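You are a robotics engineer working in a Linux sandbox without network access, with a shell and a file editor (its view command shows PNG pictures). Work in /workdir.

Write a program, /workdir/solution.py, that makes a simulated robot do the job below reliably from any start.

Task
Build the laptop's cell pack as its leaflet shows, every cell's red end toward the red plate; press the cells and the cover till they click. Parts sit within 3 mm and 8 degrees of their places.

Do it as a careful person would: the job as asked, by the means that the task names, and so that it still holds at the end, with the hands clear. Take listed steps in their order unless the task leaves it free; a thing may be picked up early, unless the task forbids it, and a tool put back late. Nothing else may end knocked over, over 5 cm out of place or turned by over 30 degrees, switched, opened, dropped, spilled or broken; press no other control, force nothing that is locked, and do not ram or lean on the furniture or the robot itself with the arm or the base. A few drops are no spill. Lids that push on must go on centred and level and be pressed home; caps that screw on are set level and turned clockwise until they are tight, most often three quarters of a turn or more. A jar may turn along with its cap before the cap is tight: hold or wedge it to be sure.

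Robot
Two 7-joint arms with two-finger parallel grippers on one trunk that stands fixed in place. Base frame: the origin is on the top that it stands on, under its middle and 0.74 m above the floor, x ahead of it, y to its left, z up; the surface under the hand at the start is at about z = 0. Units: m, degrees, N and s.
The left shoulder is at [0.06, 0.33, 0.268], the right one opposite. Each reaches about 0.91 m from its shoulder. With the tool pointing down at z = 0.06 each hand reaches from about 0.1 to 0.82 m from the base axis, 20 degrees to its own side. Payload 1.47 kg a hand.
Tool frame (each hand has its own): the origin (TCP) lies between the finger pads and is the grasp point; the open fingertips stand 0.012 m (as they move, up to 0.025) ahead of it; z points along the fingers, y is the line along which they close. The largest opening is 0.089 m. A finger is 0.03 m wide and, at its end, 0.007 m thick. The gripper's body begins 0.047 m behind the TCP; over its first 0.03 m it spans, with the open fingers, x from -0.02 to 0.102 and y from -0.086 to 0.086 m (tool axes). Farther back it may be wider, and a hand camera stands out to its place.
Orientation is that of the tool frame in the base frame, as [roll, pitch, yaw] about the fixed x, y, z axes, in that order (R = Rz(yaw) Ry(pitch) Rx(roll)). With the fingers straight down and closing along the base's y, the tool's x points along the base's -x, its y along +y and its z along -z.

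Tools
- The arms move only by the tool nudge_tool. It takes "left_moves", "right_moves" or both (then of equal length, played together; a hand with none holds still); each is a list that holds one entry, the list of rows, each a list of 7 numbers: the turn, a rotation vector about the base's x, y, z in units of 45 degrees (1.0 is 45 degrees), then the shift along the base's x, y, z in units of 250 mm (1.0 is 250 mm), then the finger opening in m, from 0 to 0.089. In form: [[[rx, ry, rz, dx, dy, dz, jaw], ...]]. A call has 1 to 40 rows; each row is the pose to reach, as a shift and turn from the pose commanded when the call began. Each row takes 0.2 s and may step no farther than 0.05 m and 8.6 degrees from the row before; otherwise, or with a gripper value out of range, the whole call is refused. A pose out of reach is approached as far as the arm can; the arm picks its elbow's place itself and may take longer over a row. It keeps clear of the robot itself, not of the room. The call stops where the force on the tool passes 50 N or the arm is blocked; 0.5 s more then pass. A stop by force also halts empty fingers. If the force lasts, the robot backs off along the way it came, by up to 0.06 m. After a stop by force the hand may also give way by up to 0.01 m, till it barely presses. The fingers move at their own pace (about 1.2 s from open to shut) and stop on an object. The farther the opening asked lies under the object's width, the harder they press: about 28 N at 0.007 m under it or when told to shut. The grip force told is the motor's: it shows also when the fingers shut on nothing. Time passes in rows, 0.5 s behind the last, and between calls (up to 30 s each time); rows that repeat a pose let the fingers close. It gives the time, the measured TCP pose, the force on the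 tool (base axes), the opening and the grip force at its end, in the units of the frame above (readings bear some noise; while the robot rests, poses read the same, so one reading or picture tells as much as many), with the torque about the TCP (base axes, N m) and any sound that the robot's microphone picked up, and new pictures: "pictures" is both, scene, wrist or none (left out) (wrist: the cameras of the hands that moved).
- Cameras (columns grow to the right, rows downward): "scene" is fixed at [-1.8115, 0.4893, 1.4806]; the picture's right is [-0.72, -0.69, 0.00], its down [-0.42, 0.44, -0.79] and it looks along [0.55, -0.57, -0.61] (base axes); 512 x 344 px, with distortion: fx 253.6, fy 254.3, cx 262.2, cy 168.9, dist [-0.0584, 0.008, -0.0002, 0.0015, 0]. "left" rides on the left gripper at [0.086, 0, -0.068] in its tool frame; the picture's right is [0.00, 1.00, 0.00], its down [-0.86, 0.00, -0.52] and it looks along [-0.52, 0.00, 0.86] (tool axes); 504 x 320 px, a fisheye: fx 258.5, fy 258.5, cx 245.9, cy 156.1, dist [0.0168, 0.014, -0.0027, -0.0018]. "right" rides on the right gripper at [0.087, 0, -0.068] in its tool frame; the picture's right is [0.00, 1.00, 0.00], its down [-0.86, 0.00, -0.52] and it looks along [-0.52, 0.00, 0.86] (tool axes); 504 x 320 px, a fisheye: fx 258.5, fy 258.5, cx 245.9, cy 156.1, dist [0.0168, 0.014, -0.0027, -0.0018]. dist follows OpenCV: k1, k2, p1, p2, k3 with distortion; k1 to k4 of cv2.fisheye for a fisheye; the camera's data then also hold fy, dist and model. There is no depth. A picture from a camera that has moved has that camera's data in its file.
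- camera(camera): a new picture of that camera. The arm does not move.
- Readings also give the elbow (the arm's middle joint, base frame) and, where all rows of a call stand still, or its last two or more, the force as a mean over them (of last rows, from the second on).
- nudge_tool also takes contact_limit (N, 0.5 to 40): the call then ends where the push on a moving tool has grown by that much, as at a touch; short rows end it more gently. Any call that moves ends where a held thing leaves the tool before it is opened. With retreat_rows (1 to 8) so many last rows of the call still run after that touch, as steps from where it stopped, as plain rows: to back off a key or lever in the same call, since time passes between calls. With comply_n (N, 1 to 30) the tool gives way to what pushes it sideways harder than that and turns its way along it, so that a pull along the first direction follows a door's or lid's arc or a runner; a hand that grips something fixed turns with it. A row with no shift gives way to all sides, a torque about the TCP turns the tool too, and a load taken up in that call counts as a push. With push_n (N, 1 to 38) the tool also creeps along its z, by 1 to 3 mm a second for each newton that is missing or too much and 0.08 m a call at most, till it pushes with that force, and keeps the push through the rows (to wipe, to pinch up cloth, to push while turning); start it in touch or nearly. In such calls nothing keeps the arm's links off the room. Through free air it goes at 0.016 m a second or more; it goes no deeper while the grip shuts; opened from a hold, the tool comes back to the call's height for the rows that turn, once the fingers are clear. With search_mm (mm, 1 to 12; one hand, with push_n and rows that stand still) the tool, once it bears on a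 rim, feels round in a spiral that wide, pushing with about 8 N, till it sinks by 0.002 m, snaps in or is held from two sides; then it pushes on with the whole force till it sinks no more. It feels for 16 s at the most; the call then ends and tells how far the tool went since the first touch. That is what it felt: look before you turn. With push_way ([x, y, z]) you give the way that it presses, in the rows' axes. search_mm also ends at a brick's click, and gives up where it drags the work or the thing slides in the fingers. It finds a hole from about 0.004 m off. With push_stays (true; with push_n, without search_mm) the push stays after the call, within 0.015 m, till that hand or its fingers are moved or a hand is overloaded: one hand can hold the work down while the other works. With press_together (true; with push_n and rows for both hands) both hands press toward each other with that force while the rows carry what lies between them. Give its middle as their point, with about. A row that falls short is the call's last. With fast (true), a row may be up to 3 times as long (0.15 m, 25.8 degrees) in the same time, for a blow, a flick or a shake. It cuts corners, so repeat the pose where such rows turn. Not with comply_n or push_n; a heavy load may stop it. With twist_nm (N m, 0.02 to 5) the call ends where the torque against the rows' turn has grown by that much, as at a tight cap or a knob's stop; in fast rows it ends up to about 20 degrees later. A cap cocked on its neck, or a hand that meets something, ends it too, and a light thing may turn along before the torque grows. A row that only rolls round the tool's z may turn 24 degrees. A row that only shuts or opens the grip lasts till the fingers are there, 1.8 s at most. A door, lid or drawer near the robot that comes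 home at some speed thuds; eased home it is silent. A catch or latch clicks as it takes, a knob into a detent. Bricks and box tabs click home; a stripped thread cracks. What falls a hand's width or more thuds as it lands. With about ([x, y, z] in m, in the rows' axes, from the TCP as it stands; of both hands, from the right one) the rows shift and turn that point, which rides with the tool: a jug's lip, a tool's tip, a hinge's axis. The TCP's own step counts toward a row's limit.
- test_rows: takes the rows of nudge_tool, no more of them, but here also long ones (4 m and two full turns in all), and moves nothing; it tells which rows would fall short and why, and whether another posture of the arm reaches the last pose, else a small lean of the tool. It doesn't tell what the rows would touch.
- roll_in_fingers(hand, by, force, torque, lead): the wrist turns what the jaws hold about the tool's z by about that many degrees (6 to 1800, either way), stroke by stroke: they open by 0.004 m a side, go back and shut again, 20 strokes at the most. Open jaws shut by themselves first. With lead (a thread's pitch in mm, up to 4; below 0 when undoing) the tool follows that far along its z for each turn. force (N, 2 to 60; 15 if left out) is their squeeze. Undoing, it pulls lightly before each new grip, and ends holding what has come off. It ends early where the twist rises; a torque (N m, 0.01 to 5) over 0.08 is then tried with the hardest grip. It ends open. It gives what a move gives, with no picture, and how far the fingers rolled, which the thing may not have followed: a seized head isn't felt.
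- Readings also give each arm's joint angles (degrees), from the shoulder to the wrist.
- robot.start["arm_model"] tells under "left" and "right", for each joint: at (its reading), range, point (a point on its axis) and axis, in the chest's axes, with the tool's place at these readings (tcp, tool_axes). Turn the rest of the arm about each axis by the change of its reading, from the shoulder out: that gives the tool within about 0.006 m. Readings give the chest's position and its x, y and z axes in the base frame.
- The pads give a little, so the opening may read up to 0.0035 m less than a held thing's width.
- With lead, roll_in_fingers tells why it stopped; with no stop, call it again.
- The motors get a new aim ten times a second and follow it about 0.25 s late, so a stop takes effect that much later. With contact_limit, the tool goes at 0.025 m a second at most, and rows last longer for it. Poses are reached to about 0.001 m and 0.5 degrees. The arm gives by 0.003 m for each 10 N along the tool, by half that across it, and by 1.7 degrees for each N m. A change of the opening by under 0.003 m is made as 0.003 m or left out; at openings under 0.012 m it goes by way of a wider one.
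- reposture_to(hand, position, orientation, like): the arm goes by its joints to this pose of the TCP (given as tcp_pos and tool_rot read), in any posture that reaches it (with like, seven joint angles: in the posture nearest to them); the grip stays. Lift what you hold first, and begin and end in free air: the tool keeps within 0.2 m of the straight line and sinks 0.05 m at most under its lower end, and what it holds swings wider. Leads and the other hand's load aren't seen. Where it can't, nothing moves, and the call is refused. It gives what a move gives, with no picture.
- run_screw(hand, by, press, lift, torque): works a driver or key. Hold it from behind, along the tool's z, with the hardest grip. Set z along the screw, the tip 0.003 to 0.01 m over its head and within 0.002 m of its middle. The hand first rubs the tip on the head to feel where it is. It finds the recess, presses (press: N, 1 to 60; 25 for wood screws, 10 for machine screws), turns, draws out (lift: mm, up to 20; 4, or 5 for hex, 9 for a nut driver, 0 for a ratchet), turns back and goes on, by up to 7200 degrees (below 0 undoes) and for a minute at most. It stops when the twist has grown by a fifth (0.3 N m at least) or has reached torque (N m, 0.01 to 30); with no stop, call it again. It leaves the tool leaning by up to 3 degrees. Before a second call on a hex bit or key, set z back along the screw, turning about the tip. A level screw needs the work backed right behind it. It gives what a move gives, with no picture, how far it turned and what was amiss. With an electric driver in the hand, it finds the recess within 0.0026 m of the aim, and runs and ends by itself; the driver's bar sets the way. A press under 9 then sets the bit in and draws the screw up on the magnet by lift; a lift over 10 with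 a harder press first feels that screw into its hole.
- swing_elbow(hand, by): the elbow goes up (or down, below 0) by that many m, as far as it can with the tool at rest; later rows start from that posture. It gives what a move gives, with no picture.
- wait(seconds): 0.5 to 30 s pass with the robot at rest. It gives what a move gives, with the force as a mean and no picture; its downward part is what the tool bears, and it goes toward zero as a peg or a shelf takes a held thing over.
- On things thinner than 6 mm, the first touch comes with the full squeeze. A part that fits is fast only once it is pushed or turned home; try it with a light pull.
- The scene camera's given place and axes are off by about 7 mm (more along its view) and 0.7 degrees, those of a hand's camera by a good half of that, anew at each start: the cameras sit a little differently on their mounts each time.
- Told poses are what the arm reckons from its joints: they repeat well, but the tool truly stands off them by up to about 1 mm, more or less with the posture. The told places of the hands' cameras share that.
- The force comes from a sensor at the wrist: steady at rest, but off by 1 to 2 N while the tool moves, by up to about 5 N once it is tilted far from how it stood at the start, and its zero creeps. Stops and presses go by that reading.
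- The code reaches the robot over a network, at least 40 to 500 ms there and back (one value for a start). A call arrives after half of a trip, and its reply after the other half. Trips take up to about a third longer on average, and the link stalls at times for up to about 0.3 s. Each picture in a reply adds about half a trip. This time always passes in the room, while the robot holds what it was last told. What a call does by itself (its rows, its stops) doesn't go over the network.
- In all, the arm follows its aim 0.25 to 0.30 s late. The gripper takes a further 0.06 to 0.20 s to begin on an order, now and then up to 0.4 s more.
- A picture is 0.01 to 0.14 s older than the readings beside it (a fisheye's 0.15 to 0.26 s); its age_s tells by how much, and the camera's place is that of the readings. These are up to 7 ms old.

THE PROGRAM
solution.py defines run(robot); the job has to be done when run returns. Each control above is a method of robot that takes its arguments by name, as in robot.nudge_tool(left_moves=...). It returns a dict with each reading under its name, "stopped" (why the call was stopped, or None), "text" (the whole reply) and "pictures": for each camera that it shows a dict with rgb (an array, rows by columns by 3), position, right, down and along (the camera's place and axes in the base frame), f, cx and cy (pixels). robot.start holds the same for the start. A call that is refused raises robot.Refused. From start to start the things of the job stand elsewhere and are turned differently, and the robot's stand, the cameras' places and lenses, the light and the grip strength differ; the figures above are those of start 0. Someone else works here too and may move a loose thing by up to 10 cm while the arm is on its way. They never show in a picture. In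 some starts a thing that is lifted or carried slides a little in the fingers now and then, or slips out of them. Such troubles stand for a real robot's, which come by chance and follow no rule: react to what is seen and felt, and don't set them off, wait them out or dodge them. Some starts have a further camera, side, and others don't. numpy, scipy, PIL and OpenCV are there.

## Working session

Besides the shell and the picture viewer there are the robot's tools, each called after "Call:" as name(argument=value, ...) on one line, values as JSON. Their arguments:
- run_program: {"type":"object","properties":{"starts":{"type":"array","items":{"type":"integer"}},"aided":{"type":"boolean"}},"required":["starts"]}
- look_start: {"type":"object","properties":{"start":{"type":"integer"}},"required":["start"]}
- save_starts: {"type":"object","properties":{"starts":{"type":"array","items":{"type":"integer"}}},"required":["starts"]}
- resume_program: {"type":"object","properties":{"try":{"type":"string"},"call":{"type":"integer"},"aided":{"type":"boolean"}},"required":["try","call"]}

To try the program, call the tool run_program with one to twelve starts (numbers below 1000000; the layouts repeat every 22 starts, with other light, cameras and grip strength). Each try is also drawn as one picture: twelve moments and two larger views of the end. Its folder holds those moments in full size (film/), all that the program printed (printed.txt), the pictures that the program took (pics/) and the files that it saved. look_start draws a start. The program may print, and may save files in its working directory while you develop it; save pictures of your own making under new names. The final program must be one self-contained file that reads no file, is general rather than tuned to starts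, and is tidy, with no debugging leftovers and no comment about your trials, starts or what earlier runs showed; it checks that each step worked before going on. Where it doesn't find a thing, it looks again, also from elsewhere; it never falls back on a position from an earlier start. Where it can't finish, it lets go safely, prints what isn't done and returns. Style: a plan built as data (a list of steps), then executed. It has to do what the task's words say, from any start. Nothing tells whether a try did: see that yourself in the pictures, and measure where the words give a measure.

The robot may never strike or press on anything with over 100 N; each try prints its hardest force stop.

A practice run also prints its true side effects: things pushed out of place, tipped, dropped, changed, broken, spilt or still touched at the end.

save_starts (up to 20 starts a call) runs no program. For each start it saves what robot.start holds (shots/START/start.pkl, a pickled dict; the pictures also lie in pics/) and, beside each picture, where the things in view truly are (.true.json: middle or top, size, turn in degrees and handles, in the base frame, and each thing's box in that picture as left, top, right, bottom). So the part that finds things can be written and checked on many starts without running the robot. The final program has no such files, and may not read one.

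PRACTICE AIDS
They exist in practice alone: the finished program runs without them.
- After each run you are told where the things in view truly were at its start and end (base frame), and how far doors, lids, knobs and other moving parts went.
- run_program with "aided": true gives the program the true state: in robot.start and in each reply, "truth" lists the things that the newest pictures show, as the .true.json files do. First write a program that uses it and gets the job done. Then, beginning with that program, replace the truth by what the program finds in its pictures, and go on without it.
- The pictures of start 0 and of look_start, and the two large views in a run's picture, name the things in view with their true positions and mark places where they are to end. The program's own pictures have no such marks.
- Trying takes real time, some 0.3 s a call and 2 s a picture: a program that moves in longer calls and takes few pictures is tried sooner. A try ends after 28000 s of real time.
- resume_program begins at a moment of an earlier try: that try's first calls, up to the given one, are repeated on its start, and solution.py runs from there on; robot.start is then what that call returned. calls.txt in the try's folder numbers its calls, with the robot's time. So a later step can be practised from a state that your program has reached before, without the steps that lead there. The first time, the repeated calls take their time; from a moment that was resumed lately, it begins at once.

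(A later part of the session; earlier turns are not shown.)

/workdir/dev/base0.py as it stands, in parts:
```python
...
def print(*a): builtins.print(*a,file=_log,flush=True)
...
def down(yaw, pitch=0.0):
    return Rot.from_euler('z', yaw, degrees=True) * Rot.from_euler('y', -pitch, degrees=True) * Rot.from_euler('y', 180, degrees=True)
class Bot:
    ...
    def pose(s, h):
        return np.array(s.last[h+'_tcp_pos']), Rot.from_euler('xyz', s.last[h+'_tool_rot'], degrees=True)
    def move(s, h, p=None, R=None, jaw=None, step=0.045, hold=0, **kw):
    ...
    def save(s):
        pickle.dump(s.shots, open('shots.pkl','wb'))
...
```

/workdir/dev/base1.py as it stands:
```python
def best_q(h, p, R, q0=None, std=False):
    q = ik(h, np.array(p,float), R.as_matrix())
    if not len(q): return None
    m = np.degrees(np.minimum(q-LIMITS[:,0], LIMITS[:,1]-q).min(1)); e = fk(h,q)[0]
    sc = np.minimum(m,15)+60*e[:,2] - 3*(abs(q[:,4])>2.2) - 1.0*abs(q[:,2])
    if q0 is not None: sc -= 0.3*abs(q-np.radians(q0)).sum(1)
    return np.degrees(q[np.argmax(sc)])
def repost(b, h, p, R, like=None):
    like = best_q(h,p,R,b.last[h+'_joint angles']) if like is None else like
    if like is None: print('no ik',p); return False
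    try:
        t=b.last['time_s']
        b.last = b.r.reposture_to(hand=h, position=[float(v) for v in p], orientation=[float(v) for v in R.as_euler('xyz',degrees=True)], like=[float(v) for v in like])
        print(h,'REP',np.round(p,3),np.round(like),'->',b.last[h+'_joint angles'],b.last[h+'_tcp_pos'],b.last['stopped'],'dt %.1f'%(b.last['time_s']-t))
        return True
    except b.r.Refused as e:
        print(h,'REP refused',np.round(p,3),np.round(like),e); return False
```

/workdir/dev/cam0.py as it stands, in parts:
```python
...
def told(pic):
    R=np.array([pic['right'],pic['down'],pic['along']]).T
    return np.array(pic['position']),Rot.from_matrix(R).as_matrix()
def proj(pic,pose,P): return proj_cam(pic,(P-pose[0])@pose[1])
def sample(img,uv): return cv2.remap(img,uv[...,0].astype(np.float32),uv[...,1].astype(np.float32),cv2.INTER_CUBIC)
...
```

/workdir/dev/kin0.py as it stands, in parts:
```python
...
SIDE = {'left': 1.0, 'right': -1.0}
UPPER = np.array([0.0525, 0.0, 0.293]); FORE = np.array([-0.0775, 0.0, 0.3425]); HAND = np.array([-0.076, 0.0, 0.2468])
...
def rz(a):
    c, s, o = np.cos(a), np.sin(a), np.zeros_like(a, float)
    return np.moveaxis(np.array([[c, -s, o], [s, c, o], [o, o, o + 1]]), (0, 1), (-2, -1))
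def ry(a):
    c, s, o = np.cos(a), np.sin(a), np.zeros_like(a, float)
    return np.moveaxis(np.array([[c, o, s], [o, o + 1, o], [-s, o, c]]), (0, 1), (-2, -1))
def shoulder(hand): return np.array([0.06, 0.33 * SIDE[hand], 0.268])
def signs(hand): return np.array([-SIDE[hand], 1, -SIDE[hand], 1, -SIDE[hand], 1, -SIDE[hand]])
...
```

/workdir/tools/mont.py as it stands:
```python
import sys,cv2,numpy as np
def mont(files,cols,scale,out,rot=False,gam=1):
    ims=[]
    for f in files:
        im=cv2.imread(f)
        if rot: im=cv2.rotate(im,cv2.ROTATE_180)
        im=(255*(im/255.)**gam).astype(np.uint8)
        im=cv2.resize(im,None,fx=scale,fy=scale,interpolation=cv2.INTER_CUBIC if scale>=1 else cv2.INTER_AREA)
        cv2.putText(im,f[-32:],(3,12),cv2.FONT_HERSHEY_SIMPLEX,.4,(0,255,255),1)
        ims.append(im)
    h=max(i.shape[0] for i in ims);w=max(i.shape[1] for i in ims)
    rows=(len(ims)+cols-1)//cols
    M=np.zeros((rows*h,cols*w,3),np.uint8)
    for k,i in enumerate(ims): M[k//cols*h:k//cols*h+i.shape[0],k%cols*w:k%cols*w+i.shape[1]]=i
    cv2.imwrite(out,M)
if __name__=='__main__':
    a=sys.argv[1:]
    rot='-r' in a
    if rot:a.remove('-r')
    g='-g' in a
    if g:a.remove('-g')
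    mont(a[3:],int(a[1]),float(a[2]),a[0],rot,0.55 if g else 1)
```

```bash
cd /workdir; R=$(ls -d runs/* | tail -1); cut -c1-200 $R/log.txt | head -64;  python3 tools/mont.py -r -g tmp/m.png 2 1.9 $(ls $R/pics/*right.png | sed -n '2p;3p;5p;6p;7p;8p')
```

```text
left -> [0.3  0.36 0.3 ] err [  54.1 -182.4    9.3] 0.2 J [54.6, -31.4, -21.0, 130.3, -11.0, 79.6, -141.6] F [-0.1, -0.1, -0.3] gap 0.0889 stopped in row 3 (left hand): the arm was blocked (forearm on
right REP [0.18 0.   0.12] [ 70. -13.   0. 150.   0.  43. 160.] -> [66.3, -12.9, 3.8, 150.1, 1.2, 42.9, 159.0] [0.1797, 0.0002, 0.12] None dt 6.8
zero [0.1798, 0.0002, 0.1202] [180.0, 0.0, -89.8] [-0.3, 0.0, -0.2] 0.0889 9.8 None
zero [0.1798, 0.0002, 0.1202] [180.0, 0.0, -89.8] [-0.2, 0.1, -0.3] 0.0889 10.8 None
zero [0.1798, 0.0002, 0.1202] [180.0, 0.0, -89.8] [-0.2, 0.0, -0.5] 0.0889 11.8 None
zero [0.1798, 0.0002, 0.1202] [180.0, 0.0, -89.8] [-0.3, 0.0, -0.3] 0.0889 12.8 None
x+.3 [0.1807, 0.0001, 0.1203] [180.0, 0.0, -89.8] [0.0, -0.1, -0.2] 0.0889 13.8 None
x+.3 [0.1807, 0.0002, 0.1202] [180.0, 0.0, -89.8] [-0.2, 0.0, -0.2] 0.0889 14.8 None
x+.3 [0.1807, 0.0002, 0.1202] [180.0, 0.0, -89.8] [-0.1, -0.1, -0.2] 0.0889 15.8 None
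x+.3 [0.1807, 0.0002, 0.1202] [180.0, 0.0, -89.8] [0.0, 0.0, -0.2] 0.0889 16.8 None
x+.3 [0.1819, -0.0001, 0.1201] [180.0, 0.0, -89.8] [-0.3, -0.1, -0.6] 0.0889 17.8 None
x+.3 [0.1818, -0.0001, 0.1201] [180.0, 0.0, -89.8] [-0.1, 0.0, -0.6] 0.0889 18.8 None
y+2 [0.1823, 0.0017, 0.1199] [180.0, 0.0, -89.8] [0.0, -0.2, -0.2] 0.0889 20.2 None
y+2 [0.182, 0.0038, 0.12] [180.0, 0.0, -89.8] [0.0, -0.1, -0.1] 0.0889 21.6 None
y+2 [0.1814, 0.006, 0.1199] [180.0, 0.0, -89.8] [0.0, -0.1, -0.4] 0.0889 23.0 None
y+2 [0.1821, 0.008, 0.1197] [180.0, 0.0, -89.8] [0.0, 0.0, -0.3] 0.0889 24.4 None
z-5 [0.1821, 0.0081, 0.1148] [180.0, 0.0, -89.8] [-0.2, -0.2, -0.4] 0.0889 25.3 None
z-5 [0.182, 0.0078, 0.1098] [180.0, 0.0, -89.8] [-0.3, 0.0, 0.0] 0.0889 26.4 None
z-5 [0.1819, 0.0078, 0.1046] [180.0, 0.0, -89.8] [0.2, -0.2, -0.2] 0.0889 27.4 None
z-5 [0.1823, 0.008, 0.1003] [180.0, 0.0, -89.8] [-0.3, 0.4, -0.1] 0.0889 28.4 None
z-5 cl [0.1824, 0.0083, 0.0953] [180.0, 0.0, -89.8] [-0.2, 0.0, -0.1] 0.0889 29.4 None
z-5 cl [0.1821, 0.0073, 0.0898] [180.0, -0.1, -89.8] [-0.1, 0.1, 0.1] 0.0889 30.4 None
z-5 cl [0.1821, 0.0079, 0.0849] [180.0, 0.0, -89.8] [0.0, -0.1, 0.1] 0.0889 31.4 None
z-5 cl [0.1823, 0.0078, 0.0794] [180.0, -0.1, -89.8] [-0.2, 0.2, 0.3] 0.0889 32.3 None
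yaw+.2 [0.1824, 0.0079, 0.0797] [180.0, 0.0, -89.8] [-0.2, 0.2, 0.2] 0.0889 33.3 None
yaw+.2 [0.1824, 0.0079, 0.0797] [180.0, 0.0, -89.8] [-0.2, 0.1, 0.2] 0.0889 34.3 None
yaw+.2 [0.1824, 0.0079, 0.0796] [180.0, 0.0, -89.3] [-0.2, 0.2, 0.2] 0.0889 35.3 None
wait [0.1824, 0.0079, 0.0796] [180.0, 0.0, -89.3]
wait [0.1824, 0.0079, 0.0796] [180.0, 0.0, -89.3]
right -> [0.19  0.03  0.035] err [-0.5  0.   0.3] 0.2 J [65.1, 6.2, 5.0, 147.2, -1.4, 26.5, 161.1] F [-0.2, 0.2, 0.0] gap 0.0889 None
right -> [0.19  0.03  0.005] err [-0.4 -0.1 14.6] 0.3 J [65.2, 9.1, 4.8, 147.3, -2.2, 23.6, 162.2] F [-0.3, -0.4, 0.6] gap 0.0889 stopped in row 10 (right hand): the force on the tool changed by as mu
right -> [0.19  0.03  0.035] err [ 0.1  0.2 -0.3] 0.5 J [64.5, 6.4, 5.3, 147.1, -0.5, 26.5, 160.1] F [0.0, 0.1, -0.3] gap 0.0601 None
right -> [0.19  0.03  0.005] err [ 0.   0.4 20.5] 0.2 J [64.9, 8.2, 5.0, 147.1, -2.1, 24.8, 161.6] F [-0.3, -0.6, 1.0] gap 0.0601 stopped in row 7 (right hand): the force on the tool changed by as muc
right -> [0.19  0.03  0.035] err [-0.4 -0.5 -0.5] 0.1 J [64.6, 6.3, 5.3, 147.3, -1.0, 26.5, 160.9] F [-0.4, 0.0, -0.1] gap 0.04 None
right -> [0.19  0.03  0.005] err [ 0.7  0.  18.6] 0.1 J [64.6, 8.4, 5.1, 147.1, -1.5, 24.5, 161.3] F [-0.1, -0.2, 0.1] gap 0.04 stopped in row 7 (right hand): the force on the tool changed by as much 
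right -> [0.19  0.03  0.035] err [-0.5 -0.1 -0.2] 0.1 J [64.6, 6.3, 5.4, 147.2, -1.0, 26.6, 161.0] F [-0.2, 0.1, -0.1] gap 0.0202 None
right -> [0.19  0.03  0.005] err [-0.5  0.  19.7] 0.1 J [64.6, 8.2, 5.3, 147.2, -1.5, 24.7, 161.4] F [-0.1, 0.1, 0.0] gap 0.0202 stopped in row 7 (right hand): the force on the tool changed by as much
right -> [0.19  0.03  0.035] err [ 0.6 -0.5  0.1] 0.1 J [64.4, 6.3, 5.5, 147.2, -1.0, 26.6, 160.9] F [-0.3, 0.4, 0.1] gap 0.0022 None
right -> [0.19  0.03  0.005] err [ 0.5  0.5 19.3] 0.1 J [64.4, 8.4, 5.3, 147.0, -1.6, 24.7, 161.3] F [-0.3, 0.2, 0.4] gap 0.0022 stopped in row 8 (right hand): the force on the tool changed by as much
right -> [0.19  0.03  0.035] err [-0.2 -0.4 -0.3] 0.5 J [64.7, 6.3, 5.4, 147.3, -2.2, 26.5, 161.6] F [-0.4, -0.1, -0.2] gap 0.0 None
right -> [0.19  0.03  0.005] err [-0.3 -0.5 18.8] 0.5 J [64.7, 8.3, 5.3, 147.3, -2.7, 24.5, 162.0] F [0.2, -0.1, 0.1] gap 0.0 stopped in row 7 (right hand): the force on the tool changed by as much as
time_s: 67.6
left_tcp_pos: [0.3541, 0.1776, 0.3093]
left_tool_rot: [179.9, 0.0, 179.8]
left_force: [0.1, 0.0, -0.1]
left_moment: [0.01, 0.01, 0.01]
left_finger_gap: 0.0889
left_grasp_force: 0.0
left_joint angles: [54.6, -31.4, -21.0, 130.4, -11.1, 79.6, -141.6]
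left_elbow: [0.011, 0.431, 0.5439]
right_tcp_pos: [0.1897, 0.0295, 0.0238]
right_tool_rot: [-179.7, -0.1, -89.6]
right_force: [0.2, -0.1, 0.1]
right_moment: [0.02, 0.03, 0.0]
right_finger_gap: 0.0
right_grasp_force: 22.9
right_joint angles: [64.7, 8.3, 5.3, 147.3, -2.7, 24.5, 162.0]
right_elbow: [0.0962, -0.2428, 0.55]
right joints allow a turn about the tool's z of: [10.0, -360.0]
chest position: [0.0001, 0.0, 0.2678]
chest axes: [[1.0, 0.0, 0.0], [0.0, 1.0, 0.0], [0.0, 0.0, 1.0]]
head pan, tilt: [-16.3, 68.1]
hardest press of base, trunk or arm so far: 46 N
stops so far: 1
```

View /workdir/tmp/m.png

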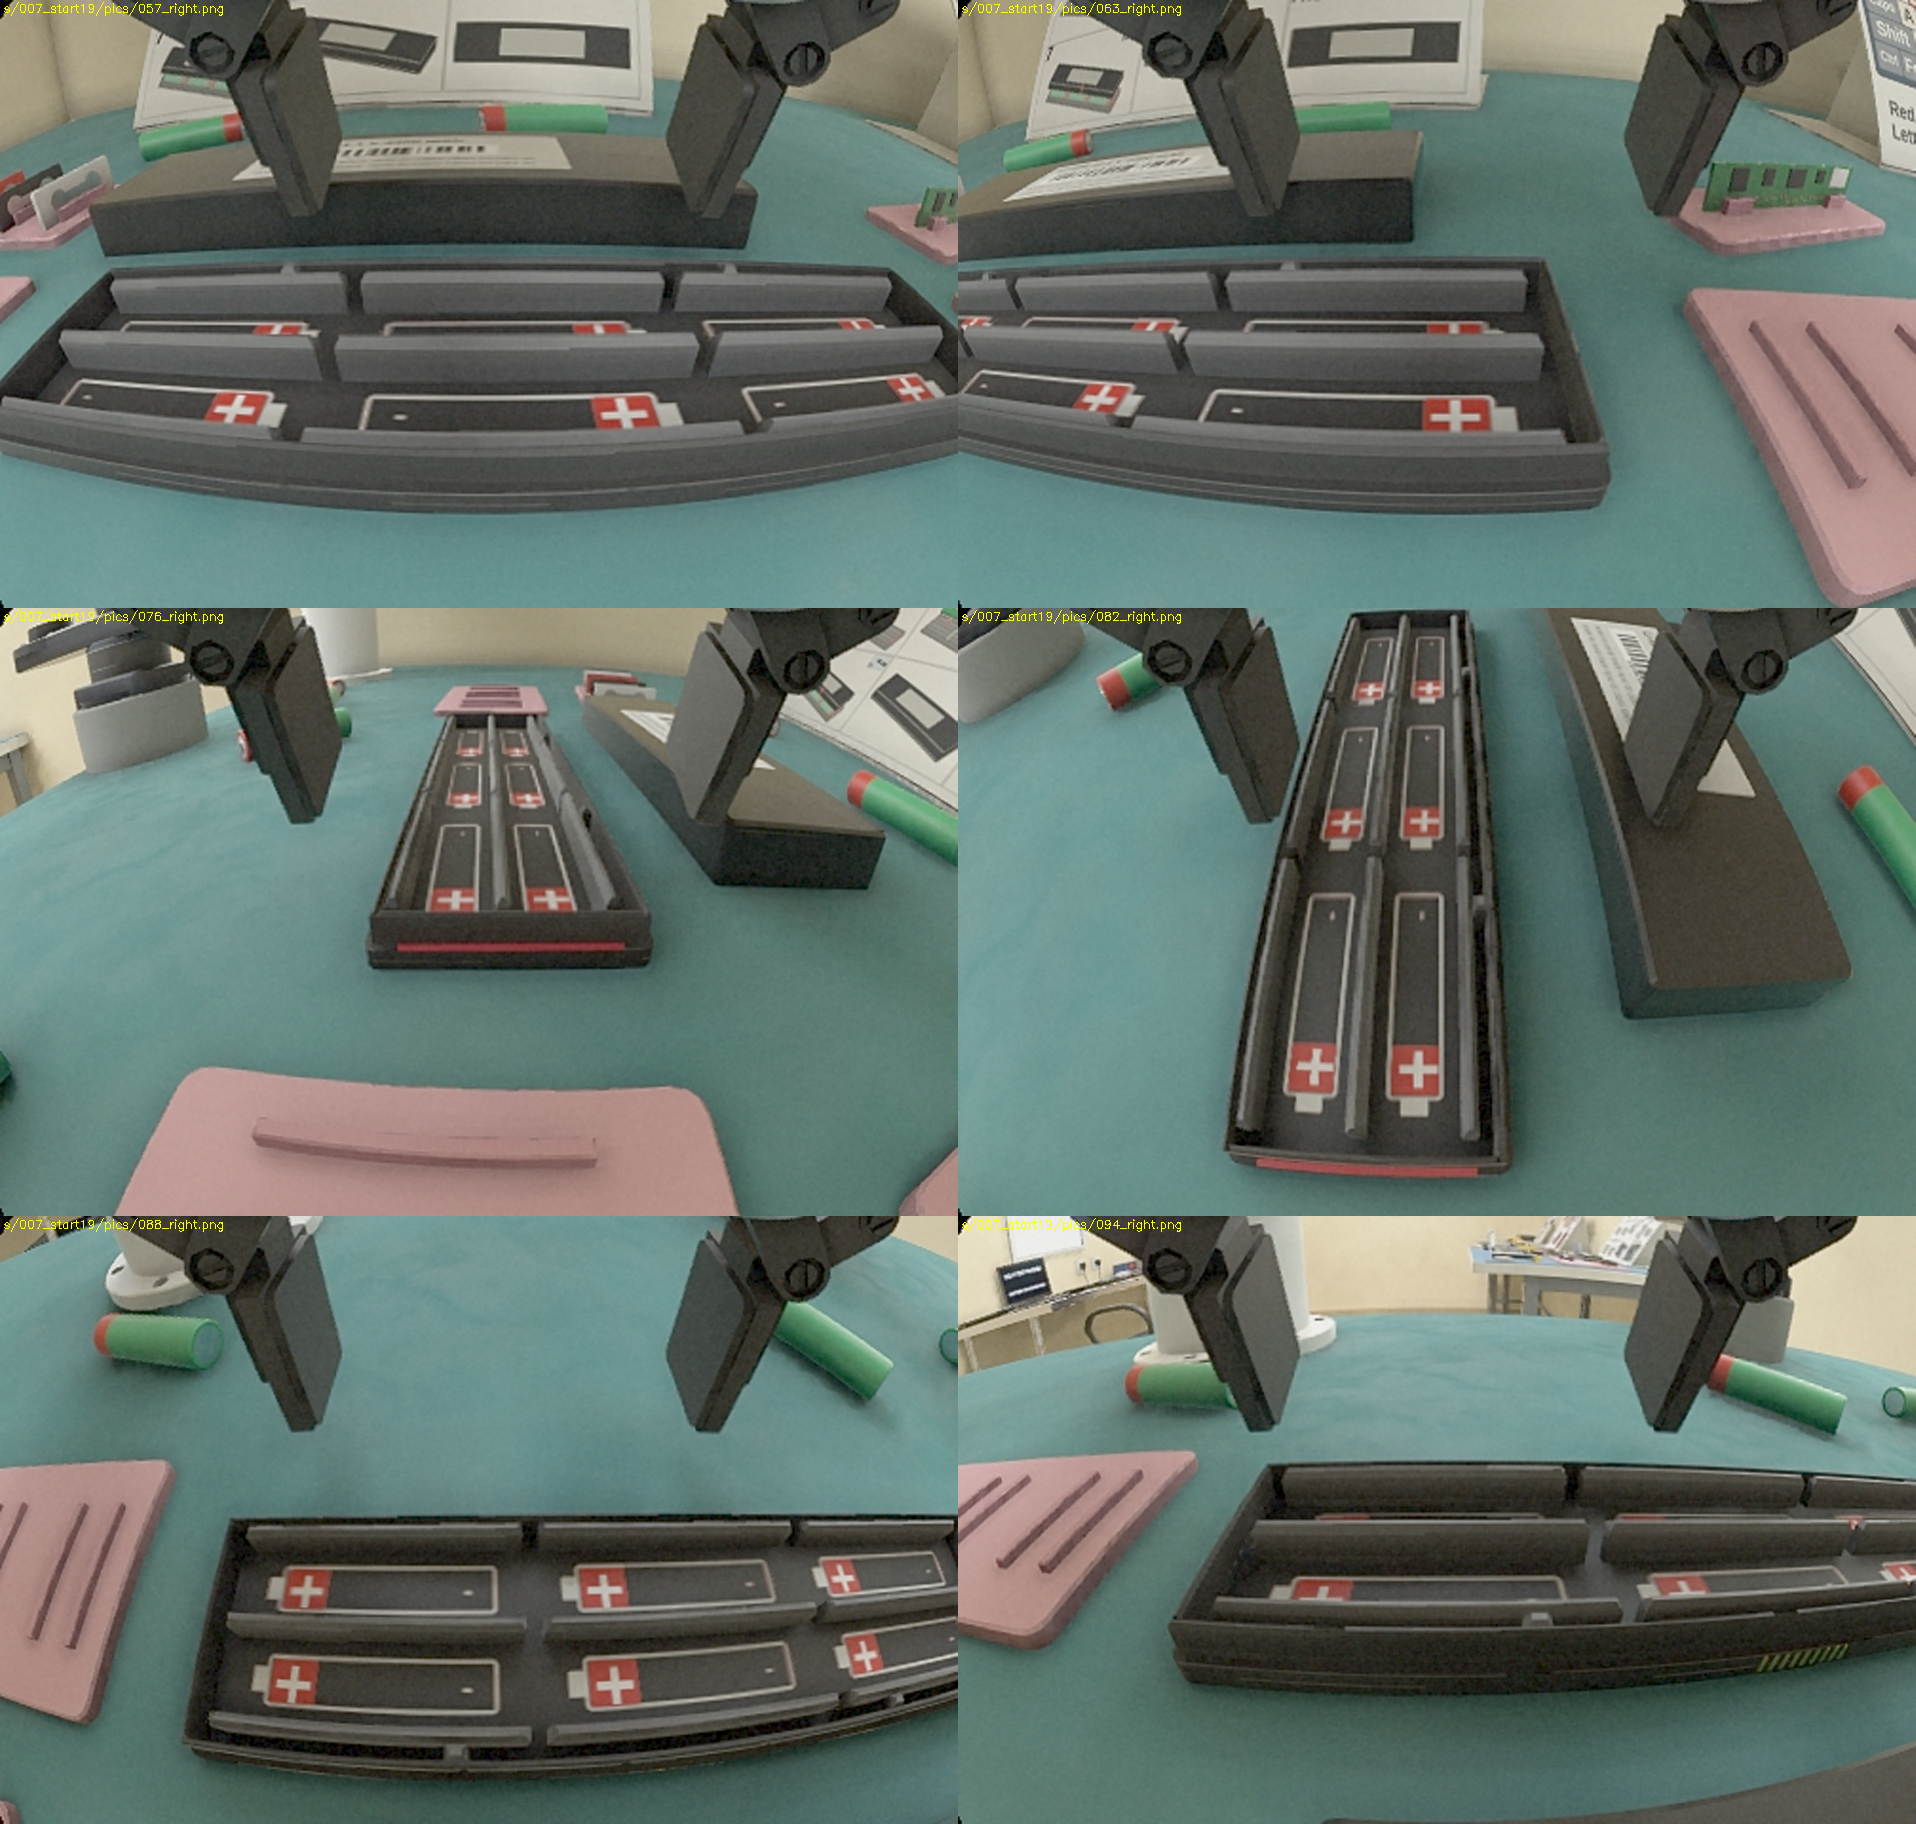

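```bash
cd /workdir; R=$(ls -d runs/* | tail -1); head -1 $R/log.txt; grep -h -i "stopped" runs/006*/printed.txt | cut -c1-500; grep -m1 -h "contact\|changed by" $R/log.txt; python3 tools/mont.py tmp/m.png 2 1.5 $R/film/0[01]*.png shots/19/pics/000_s*.png
```

```text
left -> [0.3  0.36 0.3 ] err [  54.1 -182.4    9.3] 0.2 J [54.6, -31.4, -21.0, 130.3, -11.0, 79.6, -141.6] F [-0.1, -0.1, -0.3] gap 0.0889 stopped in row 3 (left hand): the arm was blocked (forearm on something outside); the commanded pose is now the measured one
['stopped', 'text', 'taken', 'truth', 'pictures']
['stopped', 'text', 'taken', 'truth', 'pictures']
['stopped', 'text', 'taken', 'truth', 'pictures']
right -> [0.19  0.03  0.005] err [-0.4 -0.1 14.6] 0.3 J [65.2, 9.1, 4.8, 147.3, -2.2, 23.6, 162.2] F [-0.3, -0.4, 0.6] gap 0.0889 stopped in row 10 (right hand): the force on the tool changed by as much as was asked; the commanded pose now lies on the row's line, as far along as the tool got
```

View /workdir/tmp/m.png

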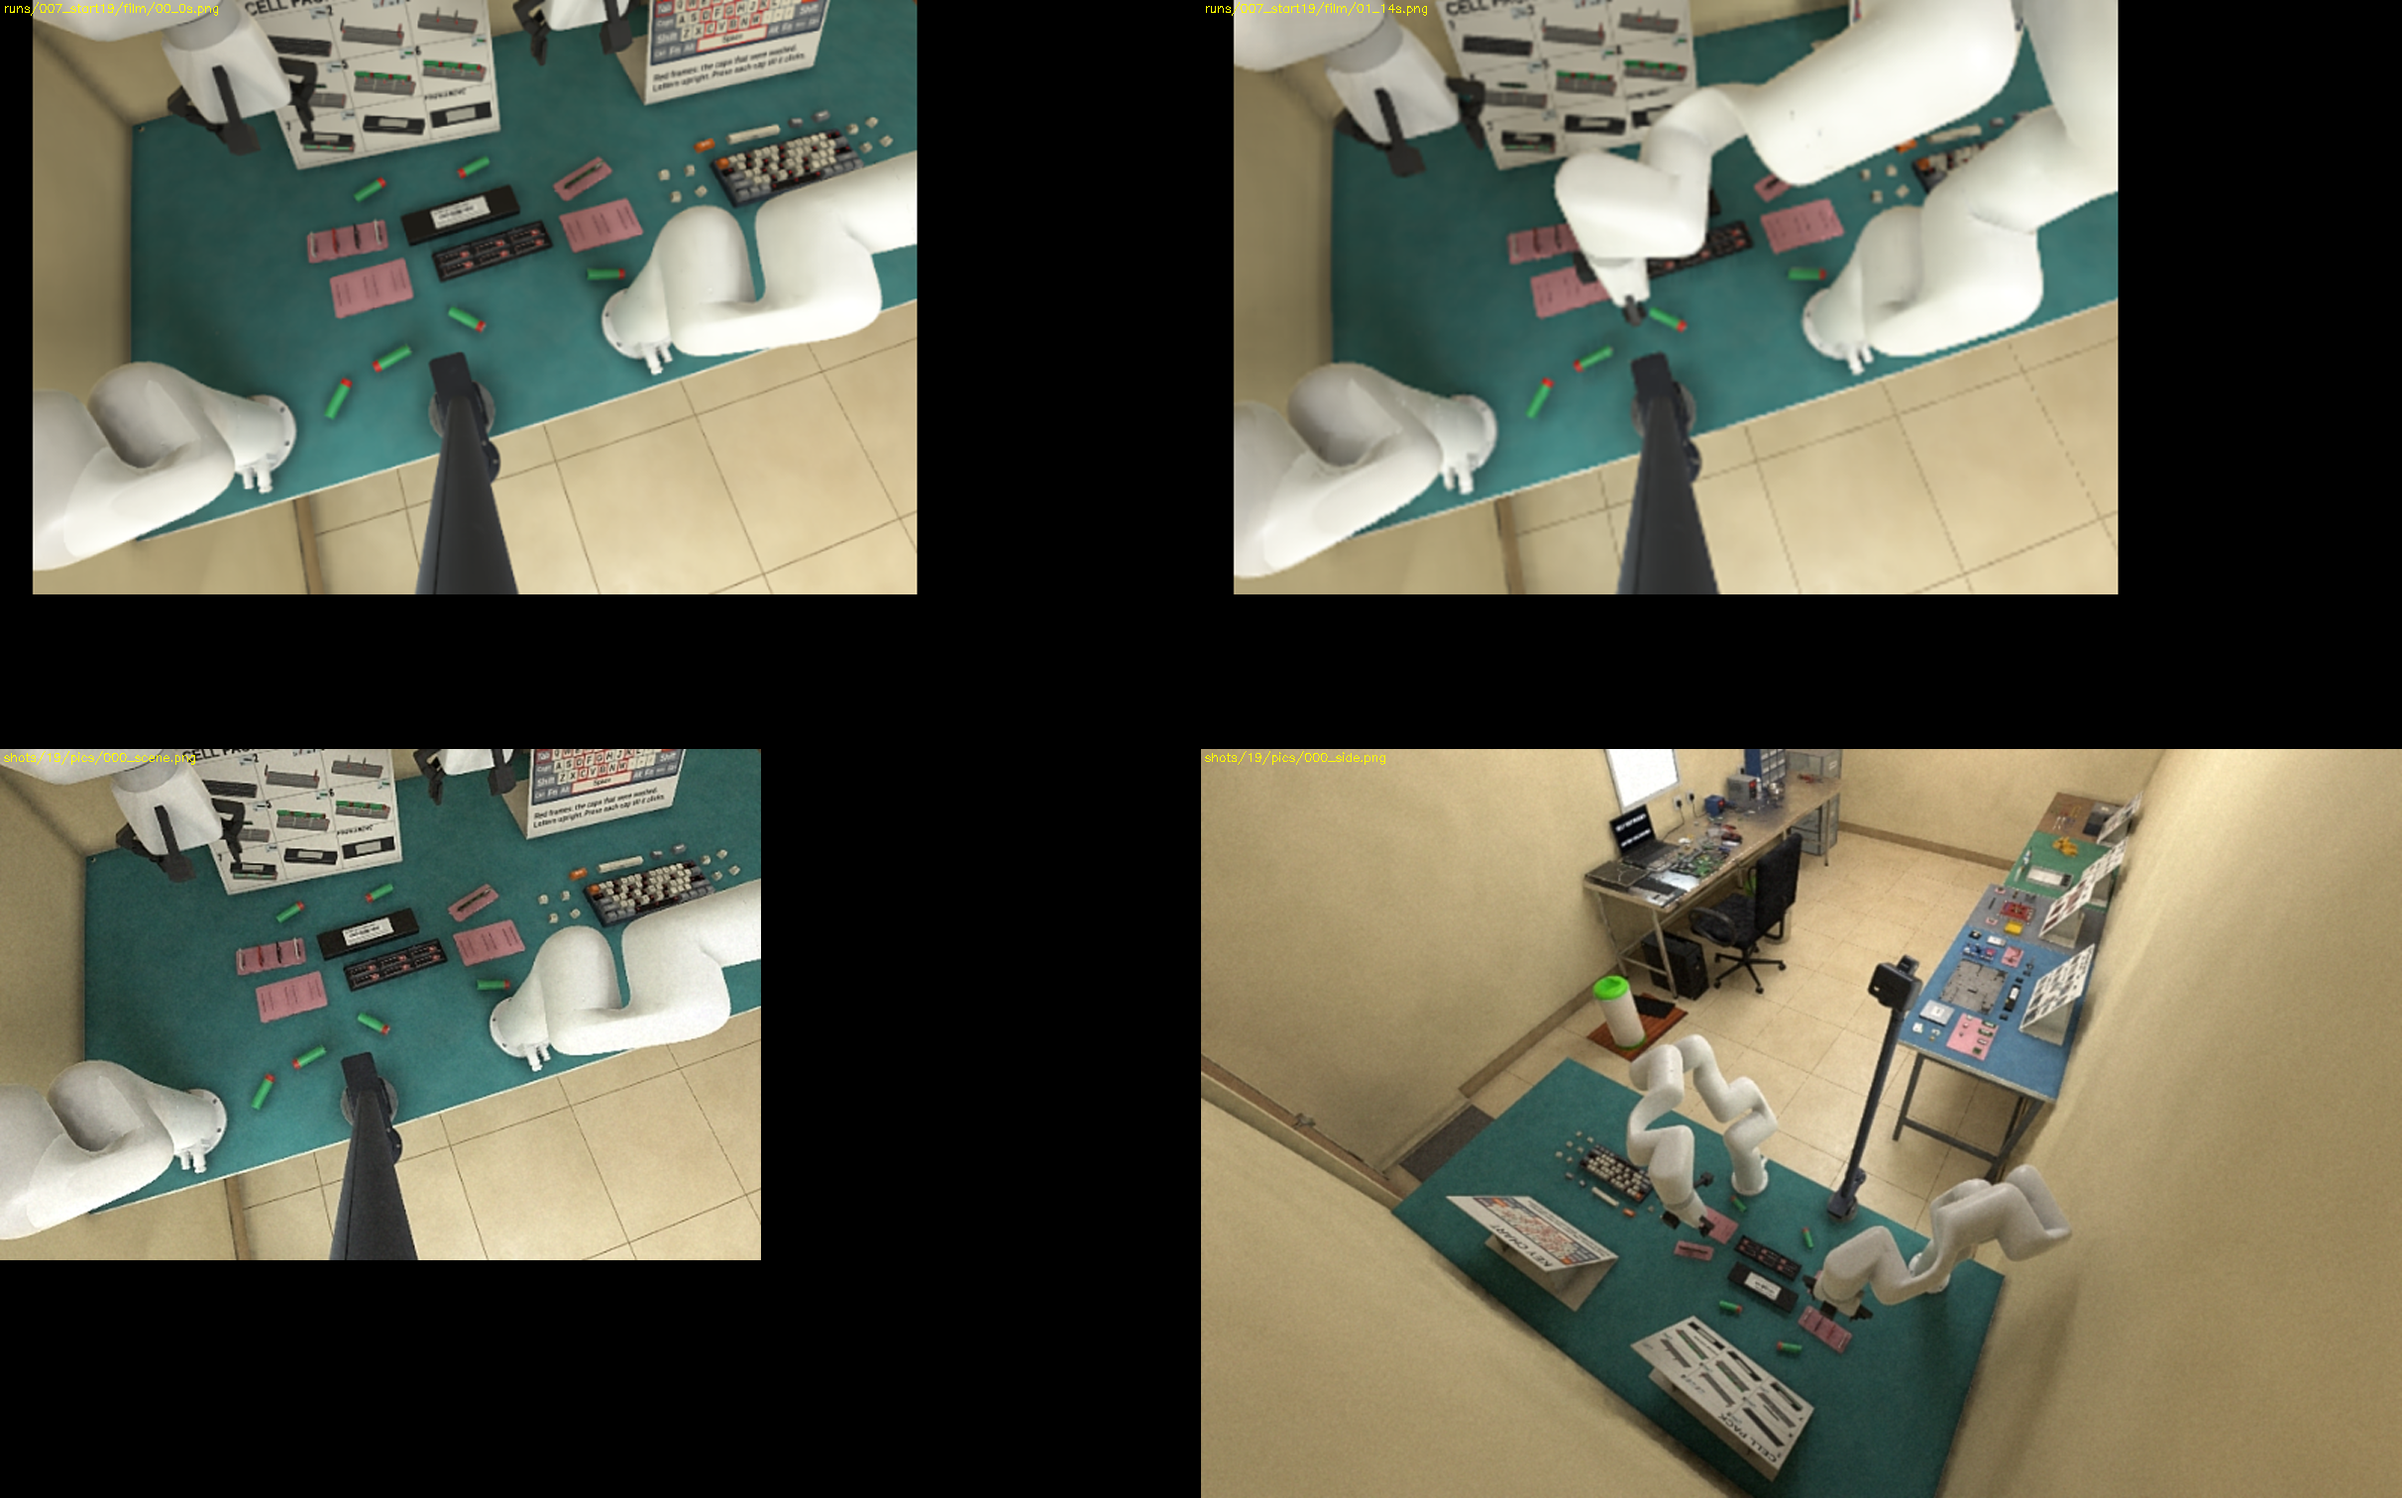

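```bash
cd /workdir; cat dev/base0.py dev/kin0.py dev/base1.py > solution.py; cat >> solution.py <<'E'
def run(robot):
    b = Bot(robot)
    b.move('left',[0.36,0.3,0.3]); 
    repost(b,'left',[0.33,0.12,0.30],down(-90,59))
    out=[]
    def snap():
        b.last=robot.wait(seconds=0.5); b.snap('left'); b.shots[-1]['other']={k:b.last['right_'+k] for k in ('tcp_pos','tool_rot','joint angles','finger_gap')}
    for yaw,jaw in ((90,0.089),(90,0.04),(90,0.0),(180,0.04)):
        repost(b,'right',[0.33,-0.10,0.2],down(yaw)); b.move('right',jaw=jaw,hold=7); snap()
    repost(b,'left',[0.45,0.25,0.42],down(-110,59))
    for p in ([0.42,-0.33,0.15],[0.3,-0.05,0.1],[0.25,-0.6,0.1]):
        repost(b,'right',p,down(90)); snap()
    b.save()
E
```

```text
(no output)
```

Call:
run_program(starts=[18], aided=true)

```text
start 18: the program ran to its end; ended at 42 s after 28 calls; force stops 0; side effects: none; picture: runs/008_start18/film.png
truly, at the start (base frame, m): lower battery shell middle [0.262, 0.33, 0.006], turned -90.0 degrees; black contact plate middle [0.404, 0.523, 0.014], turned -71.0 degrees; white contact plate middle [0.378, 0.599, 0.014], turned -71.0 degrees; white contact plate middle [0.417, 0.485, 0.014], turned -71.0 degrees; red contact plate middle [0.391, 0.561, 0.014], turned -71.0 degrees; green guard board middle [0.365, 0.103, 0.014], turned -99.0 degrees; green lithium cell middle [0.316, 0.718, 0.009], turned -26.0 degrees; green lithium cell middle [0.174, 0.589, 0.009], turned 50.0 degrees; green lithium cell middle [0.438, 0.395, 0.009], turned 10.0 degrees; green lithium cell middle [0.446, 0.193, 0.009], turned 51.0 degrees; green lithium cell middle [0.173, 0.331, 0.009], turned 66.0 degrees; green lithium cell middle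 [0.131, 0.005, 0.009], turned -39.0 degrees; battery cover middle [0.352, 0.328, 0.01], turned -91.0 degrees; pink plate rack middle [0.398, 0.542, 0.006], turned -71.0 degrees; battery leaflet middle [0.641, 0.34, 0.133], turned -78.0 degrees; pink cell rest middle [0.258, 0.55, 0.004], turned -90.0 degrees
truly, at the end (base frame, m): lower battery shell middle [0.262, 0.33, 0.006], turned -90.0 degrees; green guard board middle [0.365, 0.103, 0.014], turned -99.0 degrees; green lithium cell middle [0.438, 0.395, 0.009], turned 10.0 degrees; green lithium cell middle [0.446, 0.193, 0.009], turned 51.0 degrees; green lithium cell middle [0.131, 0.005, 0.009], turned -39.0 degrees; battery cover middle [0.352, 0.328, 0.01], turned -91.0 degrees; blue desk keyboard middle [0.272, -0.3, 0.013], turned -90.0 degrees; space bar middle [0.367, -0.276, 0.006], turned -92.0 degrees; battery leaflet middle [0.641, 0.34, 0.133], turned -78.0 degrees
```

```bash
cd /workdir; R=$(ls -d runs/* | tail -1); grep -i "refus\|stopped" $R/log.txt | cut -c1-200; cat > tools/g0.py <<'E'
import sys; sys.path.insert(0,'dev')
from cam0 import *; from kin0 import *
S=pickle.load(open(sys.argv[1]+'/shots.pkl','rb')); ims=[]
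for k,s in enumerate(S[:4]):
    o=s['other']; p=np.array(o['tcp_pos']); R=Rot.from_euler('xyz',o['tool_rot'],degrees=True).as_matrix()
    a,z=np.meshgrid(np.arange(-.14,.14,.0006),np.arange(-.3,.04,.0006))
    v=R.T@(s['pic']['position']-p); ax=0 if abs(v[1])>abs(v[0]) else 1
    P=np.zeros(a.shape+(3,)); P[...,ax]=a; P[...,2]=z
    im=sample(s['pic']['rgb'],proj(s['pic'],told(s['pic']),P@R.T+p)); print(v,ax)
    for g in np.arange(-.1,.11,.05): im[::4,int((g+.14)/.0006)]=(255,0,0)
    for g in np.arange(-.25,.01,.05): im[int((g+.3)/.0006),::4]=(255,0,0)
    ims.append(im)
save('tmp/m.png',np.hstack(ims),.7)
E
python3 tools/g0.py $R
```

```text
[-0.324 -0.001 -0.062] 1
[-0.324 -0.001 -0.061] 1
[-0.324 -0.001 -0.061] 1
[ 0.001 -0.324 -0.062] 0
```

View /workdir/tmp/m.png

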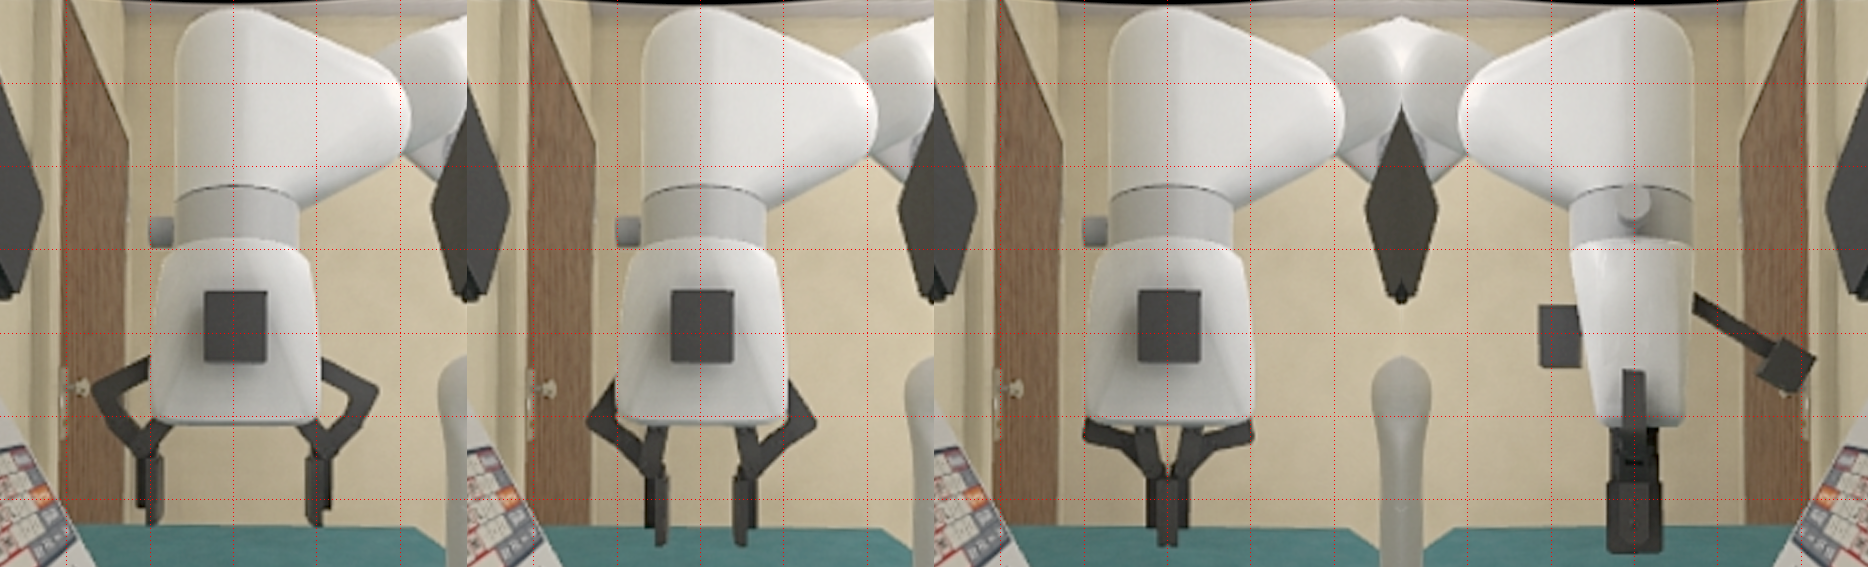

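```bash
cd /workdir; cat >> dev/kin0.py <<'E'
LINK_BALLS = {
    2: [(0, 0.07, 0, .062), (0, 0.07, 0.07, .055), (0, 0.03, 0.12, .058), (0, 0, 0.17, .052)],
    3: [(0, 0, 0.22, .052), (0.03, 0.0, 0.26, .052), (0.0525, 0.02, 0.293, .055)],
    4: [(0, -0.065, 0, .055), (-0.04, -0.06, 0.04, .052), (-0.0775, -0.02, 0.06, .055), (-0.0775, 0, 0.11, .05), (-0.0775, 0, 0.17, .048)],
    5: [(0, 0, -0.13, .045), (0, -0.03, -0.08, .045), (0, -0.06, -0.04, .04), (0, -0.06, 0, .042)],
    6: [(0, 0, 0, .045), (-0.076, 0, -0.02, .042), (-0.076, 0, 0.04, .042), (-0.04, 0, 0.01, .045)]}
def balls(hand, q):
    q = np.asarray(q) * signs(hand)
    r2 = rz(q[..., 0]) @ ry(q[..., 1]); r3 = r2 @ rz(q[..., 2]); r4 = r3 @ ry(q[..., 3]); r5 = r4 @ rz(q[..., 4]); r6 = r5 @ ry(q[..., 5])
    s = shoulder(hand); e = s + r3 @ UPPER; w = e + r4 @ FORE
    out=[]
    for k,o,r in ((2,s,r2),(3,s,r3),(4,e,r4),(5,w,r5),(6,w,r6)):
        for b in LINK_BALLS[k]: out.append((k,o+r@np.array(b[:3]),b[3]))
    return out
E
cat > tools/g1.py <<'E'
import sys; sys.path.insert(0,'dev')
from cam0 import *; from kin0 import *
S=pickle.load(open('runs/008_start18/shots.pkl','rb')); ims=[]
col={2:(255,0,0),3:(0,200,0),4:(0,0,255),5:(255,0,255),6:(255,128,0)}
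def pin(pic,pose,P):
    X=(P-pose[0])@pose[1]
    return cv2.projectPoints(X[None],np.zeros(3),np.zeros(3),np.array([[pic['f'],0,pic['cx']],[0,pic['fy'],pic['cy']],[0,0,1.]]),np.array(pic['dist']))[0].ravel(),X[2]
for s,cam,box in ((4,'side',(260,150,560,420)),(17,'side',(250,170,550,440)),(9,'side',(20,110,270,335)),(19,'side',(260,170,620,494))):
    st=pickle.load(open(f'shots/{s}/start.pkl','rb')); pic=st['pictures'][cam]; k=900/(box[2]-box[0])
    im=cv2.resize(pic['rgb'][box[1]:box[3],box[0]:box[2]],(900,810),interpolation=cv2.INTER_CUBIC)
    for h in SIDE:
        for l,p,r in balls(h,np.radians(st[h+'_joint angles'])):
            u,z=pin(pic,told(pic),p); cv2.circle(im,tuple(int(v) for v in (u-box[:2]+.5)*k),int(r/z*pic['f']*k),col[l],1)
    ims.append(im)
save('tmp/m.png',np.vstack([np.hstack(ims[:2]),np.hstack(ims[2:])]),1)
for l,p,r in balls('left',np.radians([54.6, -31.4, -21.0, 130.3, -11.0, 79.6, -141.6])): print(l,p,round(p[1]+r,3))
E
python3 tools/g1.py
```

```text
2 [0.117 0.371 0.268] 0.433
2 [0.096 0.4   0.328] 0.455
2 [0.048 0.398 0.37 ] 0.456
2 [0.009 0.402 0.413] 0.454
3 [-0.006  0.423  0.456] 0.475
3 [0.004 0.427 0.505] 0.479
3 [0.023 0.447 0.54 ] 0.502
4 [-0.027  0.38   0.556] 0.435
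4 [0.017 0.361 0.586] 0.413
4 [0.066 0.382 0.611] 0.437
4 [0.116 0.367 0.599] 0.417
4 [0.162 0.33  0.588] 0.378
5 [0.195 0.304 0.58 ] 0.349
5 [0.215 0.25  0.571] 0.295
5 [0.227 0.202 0.564] 0.242
5 [0.257 0.178 0.556] 0.22
6 [0.295 0.225 0.556] 0.27
6 [0.354 0.177 0.576] 0.219
6 [0.354 0.177 0.516] 0.219
6 [0.326 0.2   0.546] 0.245
```

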